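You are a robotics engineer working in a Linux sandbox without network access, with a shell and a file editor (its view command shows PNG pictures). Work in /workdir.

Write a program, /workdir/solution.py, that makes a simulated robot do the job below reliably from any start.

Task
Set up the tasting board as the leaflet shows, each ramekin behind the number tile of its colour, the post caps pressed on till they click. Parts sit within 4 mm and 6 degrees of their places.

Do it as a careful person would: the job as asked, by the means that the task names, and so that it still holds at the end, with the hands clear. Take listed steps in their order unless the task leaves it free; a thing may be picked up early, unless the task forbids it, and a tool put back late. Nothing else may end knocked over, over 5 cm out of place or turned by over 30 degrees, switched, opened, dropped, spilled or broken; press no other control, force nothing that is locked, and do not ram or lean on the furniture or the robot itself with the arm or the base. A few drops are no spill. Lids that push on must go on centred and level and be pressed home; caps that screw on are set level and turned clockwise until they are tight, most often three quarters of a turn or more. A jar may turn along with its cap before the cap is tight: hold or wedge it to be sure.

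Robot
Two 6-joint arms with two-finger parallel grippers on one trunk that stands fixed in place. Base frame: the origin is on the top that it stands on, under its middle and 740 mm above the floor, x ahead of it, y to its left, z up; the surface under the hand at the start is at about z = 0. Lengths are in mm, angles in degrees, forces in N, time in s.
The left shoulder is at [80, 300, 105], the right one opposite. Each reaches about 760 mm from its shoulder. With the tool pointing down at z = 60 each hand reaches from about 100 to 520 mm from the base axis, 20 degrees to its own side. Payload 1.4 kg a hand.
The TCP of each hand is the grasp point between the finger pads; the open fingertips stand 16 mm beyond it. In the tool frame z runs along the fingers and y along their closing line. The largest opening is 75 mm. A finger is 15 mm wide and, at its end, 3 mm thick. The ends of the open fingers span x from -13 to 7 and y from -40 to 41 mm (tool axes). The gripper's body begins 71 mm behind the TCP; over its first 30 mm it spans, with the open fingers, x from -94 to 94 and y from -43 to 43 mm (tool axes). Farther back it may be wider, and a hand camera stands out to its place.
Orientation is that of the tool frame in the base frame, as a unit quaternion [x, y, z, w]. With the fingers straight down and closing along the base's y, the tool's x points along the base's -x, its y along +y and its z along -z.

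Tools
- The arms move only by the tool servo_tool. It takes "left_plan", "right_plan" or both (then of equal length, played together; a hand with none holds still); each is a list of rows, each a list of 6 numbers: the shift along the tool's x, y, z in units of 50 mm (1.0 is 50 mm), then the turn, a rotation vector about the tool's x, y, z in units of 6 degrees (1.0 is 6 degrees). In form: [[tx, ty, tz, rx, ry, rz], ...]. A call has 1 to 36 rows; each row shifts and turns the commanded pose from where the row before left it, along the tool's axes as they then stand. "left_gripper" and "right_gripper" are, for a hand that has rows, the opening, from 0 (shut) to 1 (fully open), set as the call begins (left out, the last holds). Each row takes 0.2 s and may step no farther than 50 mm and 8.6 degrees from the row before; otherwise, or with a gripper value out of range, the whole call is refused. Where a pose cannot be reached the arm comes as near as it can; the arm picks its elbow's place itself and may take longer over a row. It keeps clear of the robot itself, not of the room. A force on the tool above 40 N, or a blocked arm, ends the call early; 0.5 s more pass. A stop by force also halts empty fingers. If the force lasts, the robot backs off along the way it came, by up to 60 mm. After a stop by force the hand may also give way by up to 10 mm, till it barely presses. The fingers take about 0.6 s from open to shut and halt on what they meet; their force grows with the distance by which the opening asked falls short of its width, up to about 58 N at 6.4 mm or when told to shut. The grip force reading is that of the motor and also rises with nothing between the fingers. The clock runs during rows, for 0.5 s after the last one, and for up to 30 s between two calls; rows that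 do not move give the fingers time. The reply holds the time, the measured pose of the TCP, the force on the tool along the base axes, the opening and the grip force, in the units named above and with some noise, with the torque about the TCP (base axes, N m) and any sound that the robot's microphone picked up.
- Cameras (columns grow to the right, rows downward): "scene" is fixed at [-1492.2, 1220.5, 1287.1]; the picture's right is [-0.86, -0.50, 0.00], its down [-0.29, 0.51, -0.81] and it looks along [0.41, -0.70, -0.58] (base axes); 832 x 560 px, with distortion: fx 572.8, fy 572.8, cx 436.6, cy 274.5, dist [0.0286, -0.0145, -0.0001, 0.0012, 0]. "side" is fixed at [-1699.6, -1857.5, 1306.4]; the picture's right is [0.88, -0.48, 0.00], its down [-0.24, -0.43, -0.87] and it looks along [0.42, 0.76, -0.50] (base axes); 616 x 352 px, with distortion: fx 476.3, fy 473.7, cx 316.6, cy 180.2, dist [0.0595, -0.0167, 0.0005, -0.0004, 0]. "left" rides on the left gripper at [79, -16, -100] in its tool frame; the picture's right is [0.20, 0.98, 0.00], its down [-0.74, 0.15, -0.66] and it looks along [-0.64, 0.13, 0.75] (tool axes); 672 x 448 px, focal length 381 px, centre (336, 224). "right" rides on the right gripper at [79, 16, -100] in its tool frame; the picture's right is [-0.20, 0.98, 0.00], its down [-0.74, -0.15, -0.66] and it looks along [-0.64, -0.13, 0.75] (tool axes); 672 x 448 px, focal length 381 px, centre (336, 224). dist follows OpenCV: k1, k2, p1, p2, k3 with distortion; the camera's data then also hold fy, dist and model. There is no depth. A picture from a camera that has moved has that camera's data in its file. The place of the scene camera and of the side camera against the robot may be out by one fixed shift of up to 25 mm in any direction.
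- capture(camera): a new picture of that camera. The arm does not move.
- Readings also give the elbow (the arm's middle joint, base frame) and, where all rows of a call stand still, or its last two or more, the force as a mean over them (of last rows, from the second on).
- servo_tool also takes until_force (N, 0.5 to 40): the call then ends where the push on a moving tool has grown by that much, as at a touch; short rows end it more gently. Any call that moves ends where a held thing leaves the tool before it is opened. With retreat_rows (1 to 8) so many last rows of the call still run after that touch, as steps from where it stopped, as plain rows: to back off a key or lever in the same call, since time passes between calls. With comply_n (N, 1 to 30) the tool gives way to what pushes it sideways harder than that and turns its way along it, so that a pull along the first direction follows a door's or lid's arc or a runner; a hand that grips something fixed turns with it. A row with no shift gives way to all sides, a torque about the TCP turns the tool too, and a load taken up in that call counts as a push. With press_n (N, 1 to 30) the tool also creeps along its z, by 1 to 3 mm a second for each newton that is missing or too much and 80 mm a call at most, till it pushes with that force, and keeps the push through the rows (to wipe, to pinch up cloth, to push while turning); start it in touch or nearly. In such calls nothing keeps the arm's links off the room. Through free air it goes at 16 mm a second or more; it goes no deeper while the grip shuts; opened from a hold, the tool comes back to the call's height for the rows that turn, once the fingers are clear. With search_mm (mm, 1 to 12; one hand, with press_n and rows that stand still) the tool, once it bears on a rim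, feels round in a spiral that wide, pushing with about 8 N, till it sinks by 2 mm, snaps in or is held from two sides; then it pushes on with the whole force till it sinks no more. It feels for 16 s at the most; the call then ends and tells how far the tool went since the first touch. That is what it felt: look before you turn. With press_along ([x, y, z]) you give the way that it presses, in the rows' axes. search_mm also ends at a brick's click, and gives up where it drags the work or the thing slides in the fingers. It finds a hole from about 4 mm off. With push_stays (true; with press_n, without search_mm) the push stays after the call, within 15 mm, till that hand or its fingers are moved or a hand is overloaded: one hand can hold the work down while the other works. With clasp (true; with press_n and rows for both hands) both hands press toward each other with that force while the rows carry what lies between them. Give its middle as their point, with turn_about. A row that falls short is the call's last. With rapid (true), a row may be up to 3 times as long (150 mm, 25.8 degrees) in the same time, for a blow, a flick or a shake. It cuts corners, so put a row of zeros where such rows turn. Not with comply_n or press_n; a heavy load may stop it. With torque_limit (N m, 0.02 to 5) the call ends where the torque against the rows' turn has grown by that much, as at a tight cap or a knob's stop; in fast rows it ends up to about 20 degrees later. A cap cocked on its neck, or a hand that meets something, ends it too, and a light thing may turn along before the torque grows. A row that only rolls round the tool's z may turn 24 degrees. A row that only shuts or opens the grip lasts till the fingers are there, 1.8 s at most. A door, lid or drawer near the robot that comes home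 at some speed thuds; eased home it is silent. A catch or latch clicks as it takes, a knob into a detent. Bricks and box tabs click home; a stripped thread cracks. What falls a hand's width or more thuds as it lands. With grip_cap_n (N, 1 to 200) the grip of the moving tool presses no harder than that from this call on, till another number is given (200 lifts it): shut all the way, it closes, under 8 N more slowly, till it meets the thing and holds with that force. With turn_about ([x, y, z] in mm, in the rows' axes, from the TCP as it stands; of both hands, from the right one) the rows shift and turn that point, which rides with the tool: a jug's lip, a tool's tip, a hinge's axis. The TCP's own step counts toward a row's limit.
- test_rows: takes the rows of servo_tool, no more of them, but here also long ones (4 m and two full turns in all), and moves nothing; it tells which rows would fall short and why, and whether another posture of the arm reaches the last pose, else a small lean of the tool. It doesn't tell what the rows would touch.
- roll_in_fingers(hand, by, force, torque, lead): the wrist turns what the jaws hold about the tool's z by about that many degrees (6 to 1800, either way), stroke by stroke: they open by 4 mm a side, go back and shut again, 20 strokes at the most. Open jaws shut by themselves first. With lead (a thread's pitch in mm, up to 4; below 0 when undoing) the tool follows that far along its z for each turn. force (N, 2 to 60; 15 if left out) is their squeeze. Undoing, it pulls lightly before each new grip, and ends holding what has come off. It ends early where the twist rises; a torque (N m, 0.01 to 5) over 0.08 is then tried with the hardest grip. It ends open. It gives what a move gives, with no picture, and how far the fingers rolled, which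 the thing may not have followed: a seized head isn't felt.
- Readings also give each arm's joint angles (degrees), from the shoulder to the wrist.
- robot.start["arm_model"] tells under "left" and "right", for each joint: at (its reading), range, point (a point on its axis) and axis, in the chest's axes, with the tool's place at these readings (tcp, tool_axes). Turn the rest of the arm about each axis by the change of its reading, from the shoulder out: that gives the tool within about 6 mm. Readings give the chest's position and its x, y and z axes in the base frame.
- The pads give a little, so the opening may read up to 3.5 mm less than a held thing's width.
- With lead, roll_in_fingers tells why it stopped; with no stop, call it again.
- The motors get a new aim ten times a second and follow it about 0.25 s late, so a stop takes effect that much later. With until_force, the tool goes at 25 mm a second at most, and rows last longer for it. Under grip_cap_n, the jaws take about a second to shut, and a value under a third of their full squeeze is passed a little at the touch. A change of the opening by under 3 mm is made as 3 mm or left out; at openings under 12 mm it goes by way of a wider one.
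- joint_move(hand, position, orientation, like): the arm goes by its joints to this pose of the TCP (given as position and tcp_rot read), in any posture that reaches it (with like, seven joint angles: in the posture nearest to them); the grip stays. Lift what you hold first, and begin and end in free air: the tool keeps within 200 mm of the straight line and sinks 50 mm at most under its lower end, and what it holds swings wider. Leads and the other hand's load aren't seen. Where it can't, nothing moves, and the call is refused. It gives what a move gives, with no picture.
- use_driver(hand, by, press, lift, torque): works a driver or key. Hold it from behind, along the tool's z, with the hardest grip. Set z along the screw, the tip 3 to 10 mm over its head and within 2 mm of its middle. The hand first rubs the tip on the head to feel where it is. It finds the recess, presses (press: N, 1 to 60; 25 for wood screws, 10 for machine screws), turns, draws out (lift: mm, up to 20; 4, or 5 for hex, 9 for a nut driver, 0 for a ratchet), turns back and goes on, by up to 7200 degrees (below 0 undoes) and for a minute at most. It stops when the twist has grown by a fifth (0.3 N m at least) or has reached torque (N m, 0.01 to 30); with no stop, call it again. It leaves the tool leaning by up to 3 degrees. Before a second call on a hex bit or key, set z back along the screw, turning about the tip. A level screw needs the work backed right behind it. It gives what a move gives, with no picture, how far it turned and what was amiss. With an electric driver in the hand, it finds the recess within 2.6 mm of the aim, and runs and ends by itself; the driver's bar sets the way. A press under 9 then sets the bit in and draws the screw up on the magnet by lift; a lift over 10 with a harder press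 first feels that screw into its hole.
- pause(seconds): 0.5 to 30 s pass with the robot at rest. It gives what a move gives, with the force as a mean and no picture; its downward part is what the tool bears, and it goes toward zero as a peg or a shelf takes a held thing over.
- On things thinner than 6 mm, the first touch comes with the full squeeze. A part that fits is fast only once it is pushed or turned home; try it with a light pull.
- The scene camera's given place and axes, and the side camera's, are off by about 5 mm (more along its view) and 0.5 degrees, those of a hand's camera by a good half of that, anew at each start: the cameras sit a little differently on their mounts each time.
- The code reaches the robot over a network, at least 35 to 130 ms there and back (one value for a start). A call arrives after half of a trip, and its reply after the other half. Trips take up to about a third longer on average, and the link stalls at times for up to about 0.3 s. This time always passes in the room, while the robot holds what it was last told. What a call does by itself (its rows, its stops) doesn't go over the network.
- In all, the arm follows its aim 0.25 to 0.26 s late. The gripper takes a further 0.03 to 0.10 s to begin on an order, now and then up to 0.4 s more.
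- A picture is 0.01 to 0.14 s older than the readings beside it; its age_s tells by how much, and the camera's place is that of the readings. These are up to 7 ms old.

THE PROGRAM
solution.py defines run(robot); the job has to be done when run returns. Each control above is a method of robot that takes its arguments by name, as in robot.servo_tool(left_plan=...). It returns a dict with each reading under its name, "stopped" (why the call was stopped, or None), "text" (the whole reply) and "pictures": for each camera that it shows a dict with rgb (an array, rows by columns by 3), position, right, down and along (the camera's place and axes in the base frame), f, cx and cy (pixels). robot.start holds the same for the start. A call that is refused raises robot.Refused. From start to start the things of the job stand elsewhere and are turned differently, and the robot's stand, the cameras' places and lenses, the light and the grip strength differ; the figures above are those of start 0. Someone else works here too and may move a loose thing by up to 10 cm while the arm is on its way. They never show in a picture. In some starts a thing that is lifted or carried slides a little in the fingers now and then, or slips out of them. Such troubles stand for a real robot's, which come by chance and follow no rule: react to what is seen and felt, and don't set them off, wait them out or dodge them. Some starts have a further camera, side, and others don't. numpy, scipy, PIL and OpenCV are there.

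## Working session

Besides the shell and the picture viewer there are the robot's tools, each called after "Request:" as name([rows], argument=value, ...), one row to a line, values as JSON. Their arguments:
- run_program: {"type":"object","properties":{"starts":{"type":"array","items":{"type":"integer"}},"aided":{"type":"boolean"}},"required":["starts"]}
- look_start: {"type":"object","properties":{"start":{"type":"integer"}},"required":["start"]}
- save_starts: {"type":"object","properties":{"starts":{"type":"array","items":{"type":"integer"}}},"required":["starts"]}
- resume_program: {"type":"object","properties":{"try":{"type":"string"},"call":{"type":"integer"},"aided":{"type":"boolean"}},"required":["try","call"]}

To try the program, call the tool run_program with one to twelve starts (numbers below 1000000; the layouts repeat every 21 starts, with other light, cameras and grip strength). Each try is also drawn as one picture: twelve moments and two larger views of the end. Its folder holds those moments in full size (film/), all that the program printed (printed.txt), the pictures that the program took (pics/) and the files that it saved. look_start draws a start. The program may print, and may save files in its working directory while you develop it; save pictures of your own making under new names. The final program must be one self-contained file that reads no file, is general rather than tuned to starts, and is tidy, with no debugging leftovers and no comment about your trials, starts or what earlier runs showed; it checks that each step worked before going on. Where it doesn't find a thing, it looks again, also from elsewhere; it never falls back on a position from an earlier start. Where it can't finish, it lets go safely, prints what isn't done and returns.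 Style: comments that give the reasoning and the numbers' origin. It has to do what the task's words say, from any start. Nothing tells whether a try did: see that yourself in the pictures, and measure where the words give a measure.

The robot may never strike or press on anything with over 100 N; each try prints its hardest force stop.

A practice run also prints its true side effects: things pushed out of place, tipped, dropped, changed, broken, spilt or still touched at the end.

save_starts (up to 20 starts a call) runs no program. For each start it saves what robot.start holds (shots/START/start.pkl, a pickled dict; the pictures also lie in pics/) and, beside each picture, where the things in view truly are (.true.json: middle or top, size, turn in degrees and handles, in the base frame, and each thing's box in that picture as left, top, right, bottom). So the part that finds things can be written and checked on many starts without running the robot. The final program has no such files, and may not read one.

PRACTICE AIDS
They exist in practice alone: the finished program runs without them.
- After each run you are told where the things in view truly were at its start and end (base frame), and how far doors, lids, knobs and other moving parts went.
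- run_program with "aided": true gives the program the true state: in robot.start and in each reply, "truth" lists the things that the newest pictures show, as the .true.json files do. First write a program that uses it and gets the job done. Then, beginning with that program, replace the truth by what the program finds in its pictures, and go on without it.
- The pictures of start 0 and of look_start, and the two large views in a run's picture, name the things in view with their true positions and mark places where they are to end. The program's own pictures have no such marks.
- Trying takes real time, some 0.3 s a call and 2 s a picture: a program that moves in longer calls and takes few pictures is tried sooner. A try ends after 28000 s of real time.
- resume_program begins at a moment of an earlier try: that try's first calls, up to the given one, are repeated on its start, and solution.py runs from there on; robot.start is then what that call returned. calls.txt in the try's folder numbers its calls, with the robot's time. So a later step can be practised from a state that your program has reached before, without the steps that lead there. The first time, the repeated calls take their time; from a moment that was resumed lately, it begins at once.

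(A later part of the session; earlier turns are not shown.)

```bash
cd /workdir; ls; wc -l src/*.py dev/*.py; cat src/a_geom.py src/b_arm.py
```

```text
data
dev
pics
runs
shots
solution.py
src
start0
view
   170 src/a_geom.py
    93 src/b_arm.py
   256 src/c_shapes.py
   194 src/d_sight.py
   299 src/e_world.py
   140 src/f_plan.py
   278 src/g_scout.py
   318 src/h_job.py
    11 dev/crop.py
    18 dev/data.py
     5 dev/ed.py
    33 dev/errm.py
    33 dev/fake.py
    22 dev/fing.py
    90 dev/fit0.py
   112 dev/harness.py
    43 dev/kin.py
    41 dev/lib0.py
    14 dev/logw.py
    13 dev/mont.py
     9 dev/mv.py
    16 dev/off.py
    28 dev/ov0.py
    44 dev/shapefit.py
    14 dev/stiff.py
    18 dev/t1.py
     7 dev/t10.py
    14 dev/t11.py
    33 dev/t12.py
    13 dev/t13.py
    10 dev/t14.py
    30 dev/t15.py
     9 dev/t16.py
    28 dev/t17.py
    38 dev/t18.py
     9 dev/t19.py
    13 dev/t2.py
    15 dev/t20.py
    21 dev/t21.py
     3 dev/t22.py
    21 dev/t23.py
    15 dev/t24.py
    23 dev/t25.py
    21 dev/t26.py
    11 dev/t27.py
    19 dev/t28.py
    10 dev/t29.py
    14 dev/t3.py
    17 dev/t30.py
     7 dev/t4.py
    10 dev/t5.py
     8 dev/t6.py
    28 dev/t7.py
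    39 dev/t8.py
    29 dev/t9.py
    23 dev/tri0.py
    15 dev/truth.py
     9 dev/v1.py
  2874 total
import cv2
import numpy as np
from scipy.spatial.transform import Rotation

DEG = np.pi / 180
HANDS = ("left", "right")


# ---------------------------------------------------------------- poses and the arm's geometry

def turn(axis, angle):
    """Rotation matrices about the coordinate axis 0, 1 or 2, for one angle or an array of them."""
    angle = np.asarray(angle, float)
    i, j = (axis + 1) % 3, (axis + 2) % 3
    R = np.zeros(angle.shape + (3, 3))
    R[..., axis, axis] = 1
    R[..., i, i] = R[..., j, j] = np.cos(angle)
    R[..., j, i] = np.sin(angle)
    R[..., i, j] = -R[..., j, i]
    return R


def pose(p=(0, 0, 0), R=np.eye(3)):
    p = np.asarray(p, float)
    T = np.zeros(np.broadcast_shapes(p.shape[:-1], R.shape[:-2]) + (4, 4))
    T[..., :3, :3], T[..., :3, 3], T[..., 3, 3] = R, p, 1
    return T


def flat(x, y, z=0.0, yaw=0.0):
    return pose([x, y, z], turn(2, yaw))


def inv(T):
    R = np.swapaxes(T[..., :3, :3], -1, -2)
    return pose(-(R @ T[..., :3, 3:])[..., 0], R)


def apply(T, points):
    return np.asarray(points, float) @ T[:3, :3].T + T[:3, 3]


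def shifted(T, by):
    T = np.array(T)
    T[..., :3, 3] += by
    return T


def rotvec(R):
    return Rotation.from_matrix(R).as_rotvec()


def twist(x):
    """The small motion (shift, rotation vector) as a pose."""
    return pose(x[:3], Rotation.from_rotvec(x[3:]).as_matrix())


def offset(A, B):
    """The small motion that takes the pose A to B, in A's axes."""
    step = inv(A) @ B
    return np.concatenate([step[..., :3, 3], rotvec(step[..., :3, :3])], -1)


def adjoint(T):
    """Carries a small motion from the frame T to the frame that T is given in."""
    A = np.zeros((6, 6))
    A[:3, :3] = A[3:, 3:] = T[:3, :3]
    A[:3, 3:] = np.cross(T[:3, 3], T[:3, :3].T).T
    return A


def unit(v):
    v = np.asarray(v, float)
    return v / np.maximum(np.linalg.norm(v, axis=-1, keepdims=True), 1e-9)


def heading(T):
    return np.arctan2(T[1, 0], T[0, 0])


def pointing(yaw, pitch, roll=0.0):
    """Tool axes: fingers down, then tipped forward by pitch and swung to the bearing yaw."""
    return turn(2, yaw) @ turn(1, np.pi - np.asarray(pitch)) @ turn(2, roll)


class Chain:
    """One arm: a vertical axis, three parallel pitch axes, then wrist yaw and roll, which meet."""

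    USED = [0, 1, 3, 4, 5, 6]  # the third of the seven readings is a dummy

    def __init__(self, start, hand):
        model = start["arm_model"][hand]
        chest = np.array(start["chest position"])
        at = np.radians(model["at"])[self.USED]
        point = np.array(model["point"])[self.USED] + chest
        if model["axis"][0][2] < 0:  # this arm counts swing, wrist yaw and roll the other way round
            at = at * [-1, 1, 1, 1, -1, -1] + [0, 0, 0, 0, np.pi, 0]
        self.limits = np.radians(model["range"])[self.USED].clip(-120 * DEG, None)
        self.base = point[0] * [1, 1, 0]
        point = (point - self.base) @ turn(2, at[0])
        self.shoulder = point[1] * [1, 0, 1]
        upper, fore = point[2] - point[1], point[3] - point[2]
        link = turn(1, at[1:4].sum())[:, 2]
        self.lengths = np.array([np.linalg.norm(upper), np.linalg.norm(fore), (point[4] - point[3]) @ link])
        self.bend = np.arctan2(fore[0], fore[2]) - at[1] - at[2]
        self.limits[2, 0] = 12 * DEG - self.bend  # short of a straight elbow, which could flip
        self.tip = np.zeros(3)
        wrist = self.fk(at)
        self.tip = apply(inv(wrist), np.array(model["tcp"]) + chest)

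    def joints(self, q):
        """Shoulder, elbow, wrist pitch axis and wrist centre."""
        angle = np.cumsum(q[..., 1:4], -1) + [0, self.bend, 0]
        links = np.stack([np.sin(angle), 0 * angle, np.cos(angle)], -1) * self.lengths[:, None]
        links = np.concatenate([0 * links[..., :1, :], links], -2)
        return self.base + (self.shoulder + np.cumsum(links, -2)) @ turn(2, -q[..., 0])

    def links(self, q):
        """The frames of upper arm, forearm and wrist link, each with z along the link."""
        angle = np.cumsum(q[..., 1:4], -1) + [0, self.bend, 0]
        return np.moveaxis(pose(self.joints(q)[..., :3, :], turn(2, q[..., :1]) @ turn(1, angle)), -3, 0)

    def fk(self, q):
        R = (turn(2, q[..., 0]) @ turn(1, q[..., 1:4].sum(-1))
             @ turn(0, q[..., 4] - np.pi / 2) @ turn(2, q[..., 5]))
        return pose(self.joints(q)[..., 3, :] + R @ self.tip, R)

    def ik(self, T):
        """Joint angles with the elbow up; NaN beyond the arm's length."""
        R = T[..., :3, :3]
        w = T[..., :3, 3] - R @ self.tip - self.base
        swing = np.arctan2(w[..., 1], w[..., 0])
        M = turn(2, -swing) @ R
        pitch = np.arctan2(M[..., 0, 2], M[..., 2, 2]) % (2 * np.pi)
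        a, b, c = self.lengths
        r = np.hypot(w[..., 0], w[..., 1]) - c * np.sin(pitch) - self.shoulder[0]
        z = w[..., 2] - c * np.cos(pitch) - self.shoulder[2]
        cos = (r * r + z * z - a * a - b * b) / (2 * a * b)
        elbow = np.arccos(np.where(np.abs(cos) < 1, cos, np.nan))
        lean = np.arctan2(r, z) - np.arctan2(b * np.sin(elbow), a + b * np.cos(elbow))
        return np.stack([swing, lean, elbow - self.bend, pitch - lean - elbow + self.bend,
                         np.pi / 2 - np.arcsin(np.clip(M[..., 1, 2], -1, 1)),
                         np.arctan2(M[..., 1, 0], M[..., 1, 1])], -1)

    def screws(self, q):
        """The motion about the base's origin that one radian of each joint gives (6 x 6)."""
        swing = turn(2, q[0])
        link = swing @ turn(1, q[1:4].sum())
        axes = np.array([[0, 0, 1], swing[:, 1], swing[:, 1], swing[:, 1], link[:, 0],
                         link @ turn(0, q[4] - np.pi / 2)[:, 2]])
        points = np.vstack([self.base, self.joints(q)[[0, 1, 2, 3, 3]]])
        return np.vstack([np.cross(points, axes).T, axes.T])

    def jacobian(self, q, point):
        """How a point that rides with the hand moves with each joint (3 x 6)."""
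        S = self.screws(q)
        return S[:3] + np.cross(S[3:].T, point).T

    def room(self, q):
        """Degrees left to the nearest joint limit; negative where the pose is out of reach."""
        gap = np.minimum(q - self.limits[:, 0], self.limits[:, 1] - q).min(-1) / DEG
        return np.nan_to_num(gap, nan=-90)

    def weight(self, q):
        """Rough gravity torque on each joint in N m, from point masses of 1.3 to 0.4 kg."""
        j = self.joints(q)
        centres = [(j[0] + j[1]) / 2, (j[1] + j[2]) / 2, (j[2] + j[3]) / 2, j[3],
                   apply(self.fk(q), [-44, 0, -100])]
        return -sum(self.jacobian(q, c)[2] * (np.arange(6) <= i + 1) * kg * 9.81e-3
                    for i, (c, kg) in enumerate(zip(centres, (1.3, 1.0, 0.45, 0.4, 0.7))))
from a_geom import *


# ---------------------------------------------------------------- driving a soft arm

class Arm:
    """Drives one arm in joint space through servo_tool's rows and makes up for joint friction.

    A joint only follows once its command leads it by a certain angle. That lead is learnt for
    either direction after every free move and added to the next commands. At rest the command
    goes back to the middle between the two leads, so that the joint neither creeps nor pushes."""

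    STIFFNESS = np.array([80, 80, 80, 10, 10, 10.0])  # N m per radian, from force against sag

    def __init__(self, robot, hand):
        self.robot, self.hand = robot, hand
        self.chain = Chain(robot.start, hand)
        self.read(robot.start)
        self.aim, self.learnt = self.q.copy(), np.zeros((2, 6))
        self.settled = np.inf  # how many moves have shown where the command lies since it was lost
        self.stopped, self.text = None, ""

    def read(self, reply):
        R = Rotation.from_quat(reply[self.hand + "_tcp_rot"]).as_matrix()
        self.q = self.chain.ik(pose(reply[self.hand + "_position"], R))
        self.width = reply[self.hand + "_gripper_width"]

    def lead(self, q, way):
        """How far the command must lead each joint to move it down (-1) or up (+1), or to hold
        it (0). The shoulder's friction grows with its load."""
        friction = np.array([0.44, 0.34 + 0.15 * abs(self.chain.weight(q)[1]), 1.05, 1.3, 1.0, 0.95]) * DEG
        return way * friction + (self.learnt[0] * (1 - way) + self.learnt[1] * (1 + way)) / 2

    def send(self, aims, **more):
        """Plays commanded joint angles, one row each."""
        aims = np.clip(aims, self.chain.limits[:, 0] + DEG, self.chain.limits[:, 1] - DEG)
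        self.stopped, self.text = None, ""
        for batch in np.array_split(aims, 1 + (len(aims) - 1) // 36):
            T = self.chain.fk(np.vstack([self.aim, batch]))
            rows = offset(T[:-1], T[1:]) / np.repeat([50, 6 * DEG], 3)
            reply = self.robot.servo_tool(**{self.hand + "_plan": rows.tolist()}, **more)
            self.read(reply)
            self.aim, self.text = batch[-1], self.text + reply["text"]
            if reply["stopped"] or "out of reach" in reply["text"]:  # both put the command on the tool
                self.aim, self.settled, self.stopped = self.q.copy(), 0, reply["stopped"] or "out of reach"
                break

    def rows(self, aims, mm):
        """Splits the way through the commanded joint angles into rows of at most mm and 7 degrees."""
        out, last = [], self.aim
        for aim in aims:
            step = offset(self.chain.fk(last), self.chain.fk(aim))
            size = max(np.linalg.norm(step[:3]) / mm, np.linalg.norm(step[3:]) / (7 * DEG),
                       np.abs(aim - last).max() / (min(7, mm / 4) * DEG))
            out += list(np.linspace(last, aim, int(size) + 2)[1:])
            last = aim
        return np.array(out)

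    def follow(self, path, mm=32, free=True):
        """Moves the joint readings through path. A move that may end in touch with something
        is not free: it teaches nothing about friction, and its push stays."""
        aims, at, ways, since = [], self.q.copy(), np.zeros(6), self.q.copy()
        for q in path:
            way = np.where(np.abs(q - at) > 0.01 * DEG, np.sign(q - at), ways)
            since = np.where(way != ways, at, since)
            if not aims:  # take up most of the slack first, so that all joints set off together
                aims.append(self.aim + 0.8 * (at + self.lead(at, way) - self.aim))
            aims.append(q + self.lead(q, way))
            at, ways = q, way
        self.send(self.rows(aims + [aims[-1]] * 2 + [at + self.lead(at, 0)] * free, mm))
        if free and not self.stopped:
            far = np.abs(at - since) > 2 * DEG
            surprise = (at - self.q) * np.abs(ways)
            if self.settled < 3 and far.sum() > 2:
                self.settled += 1
                self.aim = self.aim - surprise * far / self.settled
            else:  # friction changes from place to place, so a long move tells less than a short one
                self.learnt[(ways > 0).astype(int), np.arange(6)] += surprise * np.where(far, 0.4, 1)

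    def ease(self):
        """Takes all push out of the joints."""
        self.send(self.rows([self.q + self.lead(self.q, 0)], 10))

    def push(self, point, newtons):
        """Leans on what lies under that point of the hand, with a force straight down."""
        give = self.chain.jacobian(self.q, point)[2] * -newtons / 1000 / self.STIFFNESS
        aim = self.q + give + self.lead(self.q, np.sign(give) * [0, 1, 1, 0, 0, 0])
        self.send(self.rows([aim] * 3, 4))

    def grip(self, mm, force=200):
        """Sets the opening, and waits the second that the fingers may take."""
        self.send(np.tile(self.aim, (5, 1)), grip_cap_n=force,
                  **{self.hand + "_gripper": float(np.clip(mm / 75, 0, 1))})
```

```bash
cd /workdir; cat src/c_shapes.py
```

```text
from a_geom import *
from functools import cached_property
from scipy.spatial import ConvexHull


# ---------------------------------------------------------------- shapes

def along(a, b, step):
    """Points from a to b, about step apart, and the vector from each to the next."""
    n = max(1, int(round(np.linalg.norm(b - a) / step)))
    return a + (b - a) * (np.arange(n)[:, None] + 0.5) / n, np.tile((b - a) / n, (n, 1))


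def ring(radius, n):
    angle = (np.arange(n) + 0.5) * 2 * np.pi / n
    return radius * np.stack([np.cos(angle), np.sin(angle), 0 * angle], -1)


def oblong(x, y):
    return np.array([[-x, -y, 0], [x, -y, 0], [x, y, 0], [-x, y, 0]]) / 2


class Piece:
    """A convex solid. A smooth one shows only its outline, any other shows its edges."""

    def __init__(self, corners, smooth=False):
        self.corners, self.smooth = np.array(corners, float), smooth
        self.centre = (self.corners.min(0) + self.corners.max(0)) / 2
        self.radius = np.linalg.norm(self.corners - self.centre, axis=1).max()
        self.edges = []  # start, end and the normals of the two faces that meet there
        if smooth:
            normals = np.vstack([ring(1, 12) @ turn(2, 15 * DEG), [[0, 0, 1], [0, 0, -1]]])
        else:
            hull = ConvexHull(self.corners)
            faces = hull.equations[:, :3]
            normals = np.unique(faces.round(4) + 0.0, axis=0)
            for i, others in enumerate(hull.neighbors):
                for k, j in enumerate(others):
                    if i < j and faces[i] @ faces[j] < 0.97:
                        self.edges.append((*self.corners[np.delete(hull.simplices[i], k)], faces[i], faces[j]))
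        self.planes = np.column_stack([normals, -(self.corners @ normals.T).max(0)])

    def skin(self, step):
        """Points all over the surface, about step apart."""
        low, high = self.corners.min(0), self.corners.max(0)
        axes = [np.linspace(a, b, int(np.ceil((b - a) / step)) + 1) for a, b in zip(low, high)]
        points = np.stack(np.meshgrid(*axes), -1).reshape(-1, 3)
        points = points[np.abs((points @ self.planes[:, :3].T + self.planes[:, 3]).max(1)) < 0.6 * step]
        for _ in range(4):
            gap = points @ self.planes[:, :3].T + self.planes[:, 3]
            points = points - self.planes[gap.argmax(1), :3] * gap.max(1)[:, None]
        points = np.vstack([along(a, b, step)[0] for a, b, _, _ in self.edges] + [points])
        points = points[np.unique(np.round(points / (0.7 * step)), axis=0, return_index=True)[1]]
        return points if self.smooth else np.vstack([self.corners, points])


def box(x, y, z):
    """A block between the given bounds; a single number stands for a centred length."""
    x, y, z = [(-s / 2, s / 2) if np.isscalar(s) else s for s in (x, y, z)]
    return Piece([[a, b, c] for a in x for b in y for c in z])


def lathe(profile, squash=1.0):
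    """The solid that a profile of (radius, height) sweeps about z, flattened along y by squash."""
    return Piece(np.vstack([ring(r, 48) * [1, squash, 1] + [0, 0, z] for r, z in profile]), smooth=True)


def rim(loop, at, wall=0):
    """The edges of a level loop. With wall 1 or -1 they only count where the wall below them,
    facing out or in, is seen as well."""
    loop, up = loop + at, np.array([0, 0, 1.0])
    return [(a, b, up, wall * unit(np.cross(b - a, up)) if wall else up)
            for a, b in zip(loop, np.roll(loop, -1, 0))]


class Solids:
    """Placed shapes, for asking what they hide and how near things come to them."""

    def __init__(self, placed):
        centres, radii, planes = [], [], []
        for _, shape, T in placed:
            back = inv(T)
            for piece in shape.pieces:
                centres.append(apply(T, piece.centre))
                radii.append(piece.radius)
                planes.append(np.resize(piece.planes @ back, (14, 4)))
        self.centres, self.radii = np.reshape(centres, (-1, 3)), np.array(radii)
        self.planes = np.reshape(planes, (-1, 14, 4))

    def bar(self, solids, grow=0):
        """Adds solids, given by their planes, that are in the way but hide nothing."""
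        for planes in solids:
            self.planes = np.vstack([self.planes, [np.resize(planes, (14, 4)) - [0, 0, 0, grow]]])

    def hide(self, eye, points, grow, skip=None):
        """Which points lie behind a solid that is grown by that many mm."""
        hidden = np.zeros(len(points), bool)
        if not len(points):
            return hidden
        rays = points - eye
        to = self.centres - eye
        share = (to @ rays.T / (rays * rays).sum(1)).clip(0, 1)
        near = ((to * to).sum(1)[:, None] - 2 * share * (to @ rays.T) + share ** 2 * (rays * rays).sum(1)
                < (self.radii[:, None] + abs(grow) + 1) ** 2)
        if skip is not None:
            near &= ~skip
        for k in np.flatnonzero(near.any(1)):
            planes, which = self.planes[k], near[k] & ~hidden
            start, rate = planes[:, :3] @ eye + planes[:, 3] - grow, rays[which] @ planes[:, :3].T
            cut = -start / np.where(np.abs(rate) < 1e-9, 1e-9, rate)
            enter = np.where(rate <= -1e-9, cut, 0).max(1).clip(0, None)
            hidden[which] = enter < np.where(rate > -1e-9, cut, 1).min(1).clip(None, 1)
        return hidden

    def gap(self, points):
        """How far each point is at least from each solid (solids x points); negative inside."""
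        return (self.planes[..., :3] @ points.T + self.planes[..., 3:]).max(1)

    def gaps(self, shape, T, reach):
        """For each pose of a shape, how far it stays from all the solids, up to reach."""
        least = np.full(len(T), float(reach))
        near = self.gap(T[:, :3, :3] @ shape.centre + T[:, :3, 3]) < shape.radius + reach
        solid, which = np.nonzero(near)
        patches, middles, sizes = shape.skin
        for first in range(0, len(solid), 4000):
            batch = slice(first, first + 4000)
            planes = self.planes[solid[batch]] @ T[which[batch]]
            pair, patch = np.nonzero((planes @ middles.T).max(1) < sizes + reach)
            np.minimum.at(least, which[batch][pair], (planes[pair] @ patches[patch]).max(1).min(1))
        return least


class Shape:
    """Convex pieces, and rims (of holes, say) that lie on the first of them."""

    def __init__(self, pieces, rims=(), step=6):
        self.pieces, self.rims, self.step = pieces, rims, step
        self.corners = np.vstack([p.corners for p in pieces])
        self.centre = (self.corners.min(0) + self.corners.max(0)) / 2
        self.radius = np.linalg.norm(self.corners - self.centre, axis=1).max()
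        lines = [([e], i, True) for i, p in enumerate(pieces) for e in p.edges] + [(r, 0, False) for r in rims]
        rows = [np.zeros((0, 15))]
        for number, (edges, piece, border) in enumerate(lines):
            for a, b, one, other in edges:
                points, steps = along(a, b, 1.0)
                rows.append(np.hstack([points, steps, np.tile([*one, *other, number, piece, border], (len(points), 1))]))
        self.marks, self.lines = np.vstack(rows), len(lines)
        self.solid, self.glimpses = Solids([(None, self, np.eye(4))]), {}

    @cached_property
    def skin(self):
        """Points of the surface in patches of 16 neighbours, with each patch's middle and radius."""
        todo, patches = [np.vstack([p.skin(self.step) for p in self.pieces])], []
        while todo:
            points = todo.pop()
            if len(points) > 16:
                points = points[np.argsort(points[:, np.ptp(points, axis=0).argmax()])]
                todo += np.split(points, [16 * ((len(points) + 31) // 32)])
            else:
                patches.append(np.resize(np.column_stack([points, np.ones(len(points))]), (16, 4)))
        middles = (np.min(patches, 1) + np.max(patches, 1)) / 2
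        return np.swapaxes(patches, 1, 2), middles, np.linalg.norm(patches - middles[:, None], axis=2).max(1)

    def outline(self, eye, f, px):
        """What an eye at that place sees of the shape, about px pixels apart: points, directions
        and the line that each belongs to."""
        m = self.marks
        ray = unit(eye - m[:, :3])
        one, other = (ray * m[:, 6:9]).sum(1), (ray * m[:, 9:12]).sum(1)
        crease, border = np.minimum(one, other) > 0.1, (one * other < 0) & (m[:, 14] > 0)
        rows = [m[crease | border][:, [0, 1, 2, 3, 4, 5, 12, 13]]]
        for i, piece in enumerate(self.pieces):
            if piece.smooth:
                ahead = unit(piece.centre - eye)
                side = unit(np.cross(ahead, [0.01, 0.02, 1]))
                seen = (piece.corners - eye) @ np.array([side, np.cross(ahead, side), ahead]).T
                hull = cv2.convexHull((1000 * seen[:, :2] / seen[:, 2:]).astype(np.float32), returnPoints=False)[:, 0]
                loop = piece.corners[np.append(hull, hull[0])]
                run = np.append(0, np.linalg.norm(np.diff(loop, axis=0), axis=1).cumsum())
                stops = np.linspace(0, run[-1], int(run[-1] / 0.7) + 2)
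                loop = np.column_stack([np.interp(stops, run, c) for c in loop.T])
                steps = np.diff(loop, axis=0)
                quarter = np.round(np.arctan2(steps @ side, steps @ np.cross(ahead, side)) / (np.pi / 2)) % 4
                rows.append(np.column_stack([loop[:-1] + steps / 2, steps, self.lines + 4 * i + quarter,
                                             np.full(len(steps), i)]))
        m = np.vstack(rows)
        ray = m[:, :3] - eye
        length = np.linalg.norm(np.cross(m[:, 3:6], ray), axis=1) / (ray * ray).sum(1) * f
        m = m[np.diff(np.floor(length.cumsum() / px), prepend=0) > 0]
        m = m[~self.solid.hide(eye, m[:, :3], 0.2, m[:, 7] == np.arange(len(self.pieces))[:, None])]
        return m[:, :3], unit(m[:, 3:6]), m[:, 6].astype(int)

    def glimpse(self, eyes, count):
        """That many outline points and directions for each eye, cached by the way it looks."""
        keys, which = np.unique(np.round(unit(eyes - self.centre) * 4) @ [1, 9, 81], return_inverse=True)
        for k, key in enumerate(keys):
            if (key, count) not in self.glimpses:
                eye = self.centre + 400 * unit(eyes[which == k] - self.centre).mean(0)
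                points, directions, lines = self.outline(eye, 380, 2)
                run = np.cumsum(np.bincount(lines)[lines] ** -0.5)  # short lines tell the most
                chosen = np.searchsorted(run, (np.arange(count) + 0.5) / count * run[-1])
                self.glimpses[key, count] = np.hstack([points, directions])[chosen].astype(np.float32)
        return np.array([self.glimpses[key, count] for key in keys])[which]


# All sizes are in mm and were measured by fitting edges in calibrated pictures. Each thing's origin
# lies in the middle of its foot; x is its length (to the robot's right on the board), z is up.
BOARD_TOP = 24
COLUMNS = (-114, -38, 38, 114)  # of recesses, slots and spoon holes
POST_X, RAIL_Y, RECESS_Y, SLOT_Y = 156, 52, -6, -56
BOWL = [(12 * np.cos(a), 114 + 17 * np.sin(a)) for a in np.linspace(-1.5, 1.5, 21)]
SHEET = turn(0, 62 * DEG)  # the leaflet is an A3 sheet that leans back, with a dark panel low on the right
SHAPES = {
    "board": Shape([box(348, 140, (0, BOARD_TOP))],
                   [rim(ring(27.75, 48), (x, RECESS_Y, BOARD_TOP), -1) for x in COLUMNS]
                   + [rim(oblong(41, 7), (x, SLOT_Y, BOARD_TOP)) for x in COLUMNS]
                   + [rim(ring(4.6, 24), (x, RAIL_Y, BOARD_TOP)) for x in COLUMNS]
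                   + [rim(oblong(14.6, 14.6), (x, RAIL_Y, BOARD_TOP)) for x in (-POST_X, POST_X)]),
    "rail": Shape([box(344, 24, (0.2, 11.8))],
                  [rim(ring(4.9, 24), (x, 0, 11.8)) for x in COLUMNS]
                  + [rim(ring(5.5, 24), (x, 0, 11.8)) for x in (-POST_X, POST_X)]),
    "post": Shape([box(19.7, 19.7, (14, 62.9)), box(13.8, 13.8, (0, 14.5)), lathe([(5, 62), (5, 84.6), (3.9, 85.8)])]),
    "cap": Shape([lathe([(10, 0), (10.3, 0.7), (10.3, 13), (9, 15.4), (5.5, 17.1), (0.1, 17.8)])]),
    "ramekin": Shape([lathe([(26.2, 32.4), (27, 33.2), (26, 34.1)]), lathe([(24.7, 0), (26.35, 1.5), (26.35, 32.8)])],
                     [rim(ring(24.9, 48), (0, 0, 34.2))]),
    "spoon": Shape([lathe([(4, 0), (4, 100)]), lathe(BOWL, 0.23)]),
    "tile": Shape([box(39.4, 5.5, (0, 35.9))]),
    "post stand": Shape([box(115.7, 35.8, (0, 19.8))]),
    "spoon stand": Shape([box(224.3, 40, (0, 32))]),
    "tile stand": Shape([box(270.5, 29.8, (0, 13.6))]),
    "leaflet": Shape([Piece(box(420, (0, 297), (-0.6, 0)).corners @ SHEET.T)],
                     [[(SHEET @ a, SHEET @ b, SHEET[:, 2], SHEET[:, 2])] for a, b, _, _ in rim(oblong(171, 66.5), (101, 45.5, 0))]),
}
# Where the parts sit in their stands.
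SEATS = {"post": [flat(x, 0, 6) for x in (-36, 36)],
         "spoon": [flat(x, 0, 5, np.pi / 2) for x in (-90, -30, 30, 90)],
         "tile": [flat(x, 0, 5) for x in (-108, -36, 36, 108)]}
STEM = Shape([lathe([(4, 0), (4, 75)])])  # as much of a spoon as looks the same however it is spun


def finger(side):
    """One finger in the tool frame with its pad at y = 0: a thin tip and a wedge behind it."""
    tip, knee, root = ([(x, side * y, z) for x in (5.8, 0.92 * z - 20.2) for y in (0.47 - 0.048 * z, outer)]
                       for z, outer in ((15.6, 2.8), (-11.3, 7.55), (-52, 24.7)))
    return Shape([Piece(tip + knee), Piece(knee + root)])


FINGERS = {side: finger(side) for side in (-1, 1)}
SLIDES = {side: Shape([box((-76, 6), (3 * side, 25 * side), (-62, -52)),
                       box((-80, 6), (-35 * side, 25 * side), (-72, -62))], step=12) for side in (-1, 1)}
PALM = Shape([box((-94, 7), 90, (-80, -70)), box((-94, 24), 90, (-101, -80)), box((-76, -12), 64, (-195, -101)),
              box((-12, 80), 40, (-132, -110))], step=14)  # the last piece stands for the camera's stalk
CAMERA = Shape([box(28, 28, (-26, 3))], step=10)  # in the camera's own frame
LINKS = [Shape([box(x, 80, (-40, z))], step=30) for x, z in ((80, 300), ((-85, 40), 285), (80, 105))]
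TRUNK = Shape([lathe([(55, 0), (55, 45)]), lathe([(22, 45), (22, 700)])])
FOOT = Shape([box(104, 104, (0, 25)), lathe([(48, 25), (48, 130)])])
```

```bash
cd /workdir; cat src/d_sight.py
```

```text
from c_shapes import *


# ---------------------------------------------------------------- seeing

class View:
    """A hand camera's picture, reduced to its sharp edges, sorted by their direction."""

    BINS = 12

    def __init__(self, picture, hand):
        self.hand, self.rgb = hand, np.asarray(picture["rgb"])
        self.f, self.middle = picture["f"], np.array([picture["cx"], picture["cy"]])
        axes = np.column_stack([picture[k] for k in ("right", "down", "along")])
        self.told = pose(picture["position"], Rotation.from_matrix(axes).as_matrix())
        image = np.log(self.rgb.astype(np.float32) + 30)  # contrast then counts alike in light and shade
        fine, angle = self.slope(image, 0.8)
        broad = self.slope(image, 2.5)[0]
        y, x = np.mgrid[:fine.shape[0], :fine.shape[1]].astype(np.float32)
        dx, dy = np.cos(angle), np.sin(angle)
        before, after = (cv2.remap(fine, x + s * dx, y + s * dy, cv2.INTER_LINEAR) for s in (-1, 1))
        # Wood grain and shadows are soft, so their slope hardly grows at the finer scale. The
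        # picture's median slope stands for its noise.
        edge = (fine >= before) & (fine > after) & (fine > max(0.012, 2.5 * np.median(fine))) & (fine > 1.45 * broad)
        edge[:2] = edge[-2:] = edge[:, :2] = edge[:, -2:] = False
        shift = 0.5 * (before - after)[edge] / (before + after - 2 * fine)[edge]
        self.points = np.column_stack([x[edge] + shift * dx[edge], y[edge] + shift * dy[edge]])
        self.angles, self.pixels = angle[edge], np.argwhere(edge)
        self.cache = {}

    @staticmethod
    def slope(image, blur):
        """Strength and direction of the steepest change of colour."""
        image = cv2.GaussianBlur(image, (0, 0), blur)
        gx, gy = (cv2.Sobel(image, cv2.CV_32F, *d, scale=1 / 8) for d in ((1, 0), (0, 1)))
        xx, yy, xy = (cv2.transform(g, np.full((1, 3), 1 / 3)) for g in (gx * gx, gy * gy, gx * gy))
        return np.sqrt((xx + yy + np.hypot(xx - yy, 2 * xy)) / 2), np.arctan2(2 * xy, xx - yy) / 2

    def maps(self):
        """For each direction and pixel: the distance to the nearest such edge, and which it is."""
        if "maps" not in self.cache:
            gaps, nearest = [], []
            for b in range(self.BINS):
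                chosen = np.flatnonzero(np.abs(np.sin(self.angles - b * np.pi / self.BINS)) < 0.28)
                blank = np.ones(self.rgb.shape[:2], np.uint8)
                blank[tuple(self.pixels[chosen].T)] = 0
                gap, label = cv2.distanceTransformWithLabels(blank, cv2.DIST_L2, 3, labelType=cv2.DIST_LABEL_PIXEL)
                gaps.append(np.minimum(gap * 4, 255).astype(np.uint8))
                nearest.append(np.append(0, chosen).astype(np.uint16)[label])
            self.cache["maps"] = np.array(gaps), np.array(nearest)
        return self.cache["maps"]

    def covered(self, placed):
        """Which pixels the placed shapes (in the camera's frame) cover."""
        mask = np.zeros(self.rgb.shape[:2], np.uint8)
        for _, shape, T in placed:
            for piece in shape.pieces:
                X = apply(T, piece.corners)
                if (X[:, 2] > 10).all():
                    cv2.fillConvexPoly(mask, cv2.convexHull(self.project(X).round().astype(np.int32)), 1)
        return mask > 0

    def evidence(self, shape, seeds, shifts, reach):
        """How much better than by chance the shape's outline meets edges within reach pixels, for
        each pose (in the camera's frame) and each shift of it. What is hidden counts as nothing."""
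        if reach not in self.cache:
            near = (1 - self.maps()[0][:, ::2, ::2] / np.float32(4 * reach)).clip(0, None)
            gain = np.array([n - 0.8 * cv2.blur(n, (31, 31)) - 0.15 for n in near])
            gain[:, cv2.dilate(self.covered(self.hands).astype(np.uint8), np.ones((9, 9)))[::2, ::2] > 0] = 0
            gain[:, [0, -1]] = gain[:, :, [0, -1]] = 0
            self.cache[reach] = (100 * gain).astype(np.int8)
        gain, score = self.cache[reach], np.zeros((len(seeds), len(shifts)))
        centres = seeds[:, :3, :3] @ shape.centre + seeds[:, :3, 3]
        seen = (centres[:, 2] > 70) & self.inside(self.project(centres), -150 * (shape.radius + 80) / centres[:, 2])
        for batch in np.array_split(np.flatnonzero(seen), 1 + seen.sum() * len(shifts) // 5000):
            if len(batch):
                T = seeds[batch].astype(np.float32)
                marks = shape.glimpse(inv(T)[:, :3, 3], 48 if len(shifts) > 1 else 120)
                X = T[:, :3, :3] @ marks[..., :3].transpose(0, 2, 1) + T[:, :3, 3:]
                D = T[:, :3, :3] @ marks[..., 3:].transpose(0, 2, 1)
                run = D[:, :2] * X[:, 2:] - X[:, :2] * D[:, 2:]
                bins = np.round(np.arctan2(run[:, 0], -run[:, 1]) / np.pi * self.BINS).astype(np.int32) % self.BINS
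                x, y, z = (X[:, None, k] + shifts[:, k, None].astype(np.float32) for k in range(3))
                scale = np.float32(self.f / 2) / z.clip(20, None)
                u, v = ((c * scale + np.float32(m / 2 + 0.5)).clip(0, n - 1).astype(np.int32)
                        for c, m, n in zip((x, y), self.middle, gain.shape[:0:-1]))
                score[batch] = gain.ravel()[(bins[:, None] * gain.shape[1] + v) * gain.shape[2] + u].mean(2)
        worth = 300 / np.maximum(centres[:, 2], 300)  # far views tell less
        return score * worth[:, None] / 100, worth * self.inside(self.project(centres)) * seen

    def project(self, points):
        return points[..., :2] / np.maximum(points[..., 2:], 1) * self.f + self.middle

    def inside(self, uv, margin=3):
        h, w = self.rgb.shape[:2]
        return (uv[..., 0] > margin) & (uv[..., 0] < w - margin) & (uv[..., 1] > margin) & (uv[..., 1] < h - margin)

    def cells(self, uv, bins):
        h, w = self.rgb.shape[:2]
        return (bins * h + (uv[..., 1] + 0.5).astype(int).clip(0, h - 1)) * w + (uv[..., 0] + 0.5).astype(int).clip(0, w - 1)

    def place(self, T, points, directions):
        """Pixels, normals and direction bins of a shape's marks, with T its pose in the camera."""
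        X = apply(T, points)
        uv = self.project(X)
        normal = unit(self.project(X + 0.1 * directions @ T[:3, :3].T) - uv) @ np.array([[0, 1], [-1, 0]])
        return uv, normal, np.round(np.arctan2(normal[:, 1], normal[:, 0]) / np.pi * self.BINS).astype(int) % self.BINS

    def motion(self, T, points):
        """How those pixels move with a small motion of the shape in its own frame (N x 2 x 6)."""
        X = apply(T, points)
        rows = (T[None, :2, :3] - (X[:, :2] / X[:, 2:])[:, :, None] * T[2, :3]) * (self.f / X[:, 2])[:, None, None]
        return np.concatenate([rows, np.cross(points[:, None], rows)], 2)


class Match:
    """Fits one shape to a view's edges. T is its expected pose in the camera, spread the
    covariance of that pose in its own frame, others what may hide it (in the camera's frame)."""

    def __init__(self, view, shape, T, spread, others):
        self.view, self.shape, self.expected, self.others = view, shape, T, others
        self.spread = spread + np.diag([1e-4] * 3 + [1e-9] * 3)
        self.trust = np.linalg.inv(self.spread)
        self.sample(T)
        self.T, self.share, self.found, self.sought = T, 0.0, 0, self.votes.sum()

    def sample(self, T):
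        eye = inv(T)[:3, 3]
        px = np.clip(self.view.f * self.shape.radius / np.linalg.norm(eye - self.shape.centre) / 18, 1.5, 4)
        points, directions, lines = self.shape.outline(eye, self.view.f, px)
        X = apply(T, points)
        keep = (X[:, 2] > 20) & self.view.inside(self.view.project(X))
        keep[keep] = ~self.others.hide(np.zeros(3), X[keep], 0.9)
        self.points, self.directions, self.lines = points[keep], directions[keep], lines[keep]
        self.count = len(self.points)
        self.votes = np.minimum(1, 20 / np.bincount(self.lines)[self.lines])  # long lines fit too easily

    def guesses(self, rng):
        """Likely poses to start from: random ones are weeded and bred at ever finer scales."""
        few = slice(None, None, max(1, self.count // 150))
        points = self.points[few]
        uv, normal, bins = self.view.place(self.expected, points, self.directions[few])
        root = np.linalg.cholesky(self.spread)
        moves = self.view.motion(self.expected, points) @ root
        blur = np.sqrt((np.einsum("ni,nij->nj", normal, moves) ** 2).sum(1).mean())
        if blur < 0.7:
            return [self.expected], 2.5
        gaps, size = self.view.maps()[0].ravel(), 1.0
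        tries = np.vstack([np.zeros(6), 1.2 * rng.standard_normal((int(np.clip(250 * blur, 500, 4000)), 6))])
        while True:
            reach = max(2.0, 0.8 * blur * size)
            gap = gaps[self.view.cells(uv + (tries @ moves.reshape(-1, 6).T).reshape(len(tries), -1, 2), bins)]
            score = (1 - gap / (4 * reach)).clip(0, None) @ self.votes[few] / self.votes[few].sum() - 0.003 * (tries ** 2).sum(1)
            best = tries[np.argsort(-score)[:max(25, len(tries) // 25)]]
            if blur * size < 1.5:
                break
            size *= 0.55
            tries = np.vstack([best, np.repeat(best, 24, 0) + 0.7 * size * rng.standard_normal((24 * len(best), 6))])
        chosen = []
        for x in best:
            if len(chosen) < 3 and all(np.sqrt(((moves @ (x - y)) ** 2).sum(1).mean()) > 2 for y in chosen):
                chosen.append(x)
        return [self.expected @ twist(root @ x) for x in chosen], 3.0 + 0.15 * blur

    def settle(self, T, reach):
        """Gauss-Newton steps towards the nearest edges, with a shrinking reach in pixels."""
        for step in range(7):
            if step in (0, 3):
                self.sample(T)
            if self.count < 8:
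                return None
            uv, normal, bins = self.view.place(T, self.points, self.directions)
            to = self.view.points[self.view.maps()[1].ravel()[self.view.cells(uv, bins)]] - uv
            miss = (to * normal).sum(1)
            scale = max(1.3, reach * 0.75 ** step)
            weight = (1 - (miss / scale) ** 2).clip(0, None) ** 2 * (np.linalg.norm(to, axis=1) < scale + 1.5)
            hit = (np.abs(miss) < 1) & (weight > 0)
            # Each mark is good to 0.4 px, but a whole line may be drawn 0.25 px off.
            weight /= 0.4 ** 2 + 0.25 ** 2 * np.bincount(self.lines, weight)[self.lines]
            J = np.einsum("ni,nij->nj", normal, self.view.motion(T, self.points))
            A, b, x = J.T @ (J * weight[:, None]), J.T @ (weight * miss), offset(self.expected, T)
            if step < 6:
                T = T @ twist(np.linalg.solve(A + self.trust, b - self.trust @ x))
        return dict(T=T, information=A, pull=b, found=self.votes @ hit, sought=self.votes.sum(),
                    share=self.votes @ hit / self.votes.sum(), surprise=x @ self.trust @ x,
                    marks=(uv, hit, miss, self.lines, self.points))

    def run(self, rng):
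        if self.count >= 8:
            starts, reach = self.guesses(rng)
            fits = [fit for fit in (self.settle(T, reach) for T in starts) if fit]
            if fits:
                self.__dict__.update(max(fits, key=lambda fit: fit["share"] - 0.004 * fit["surprise"]))
        return self
```

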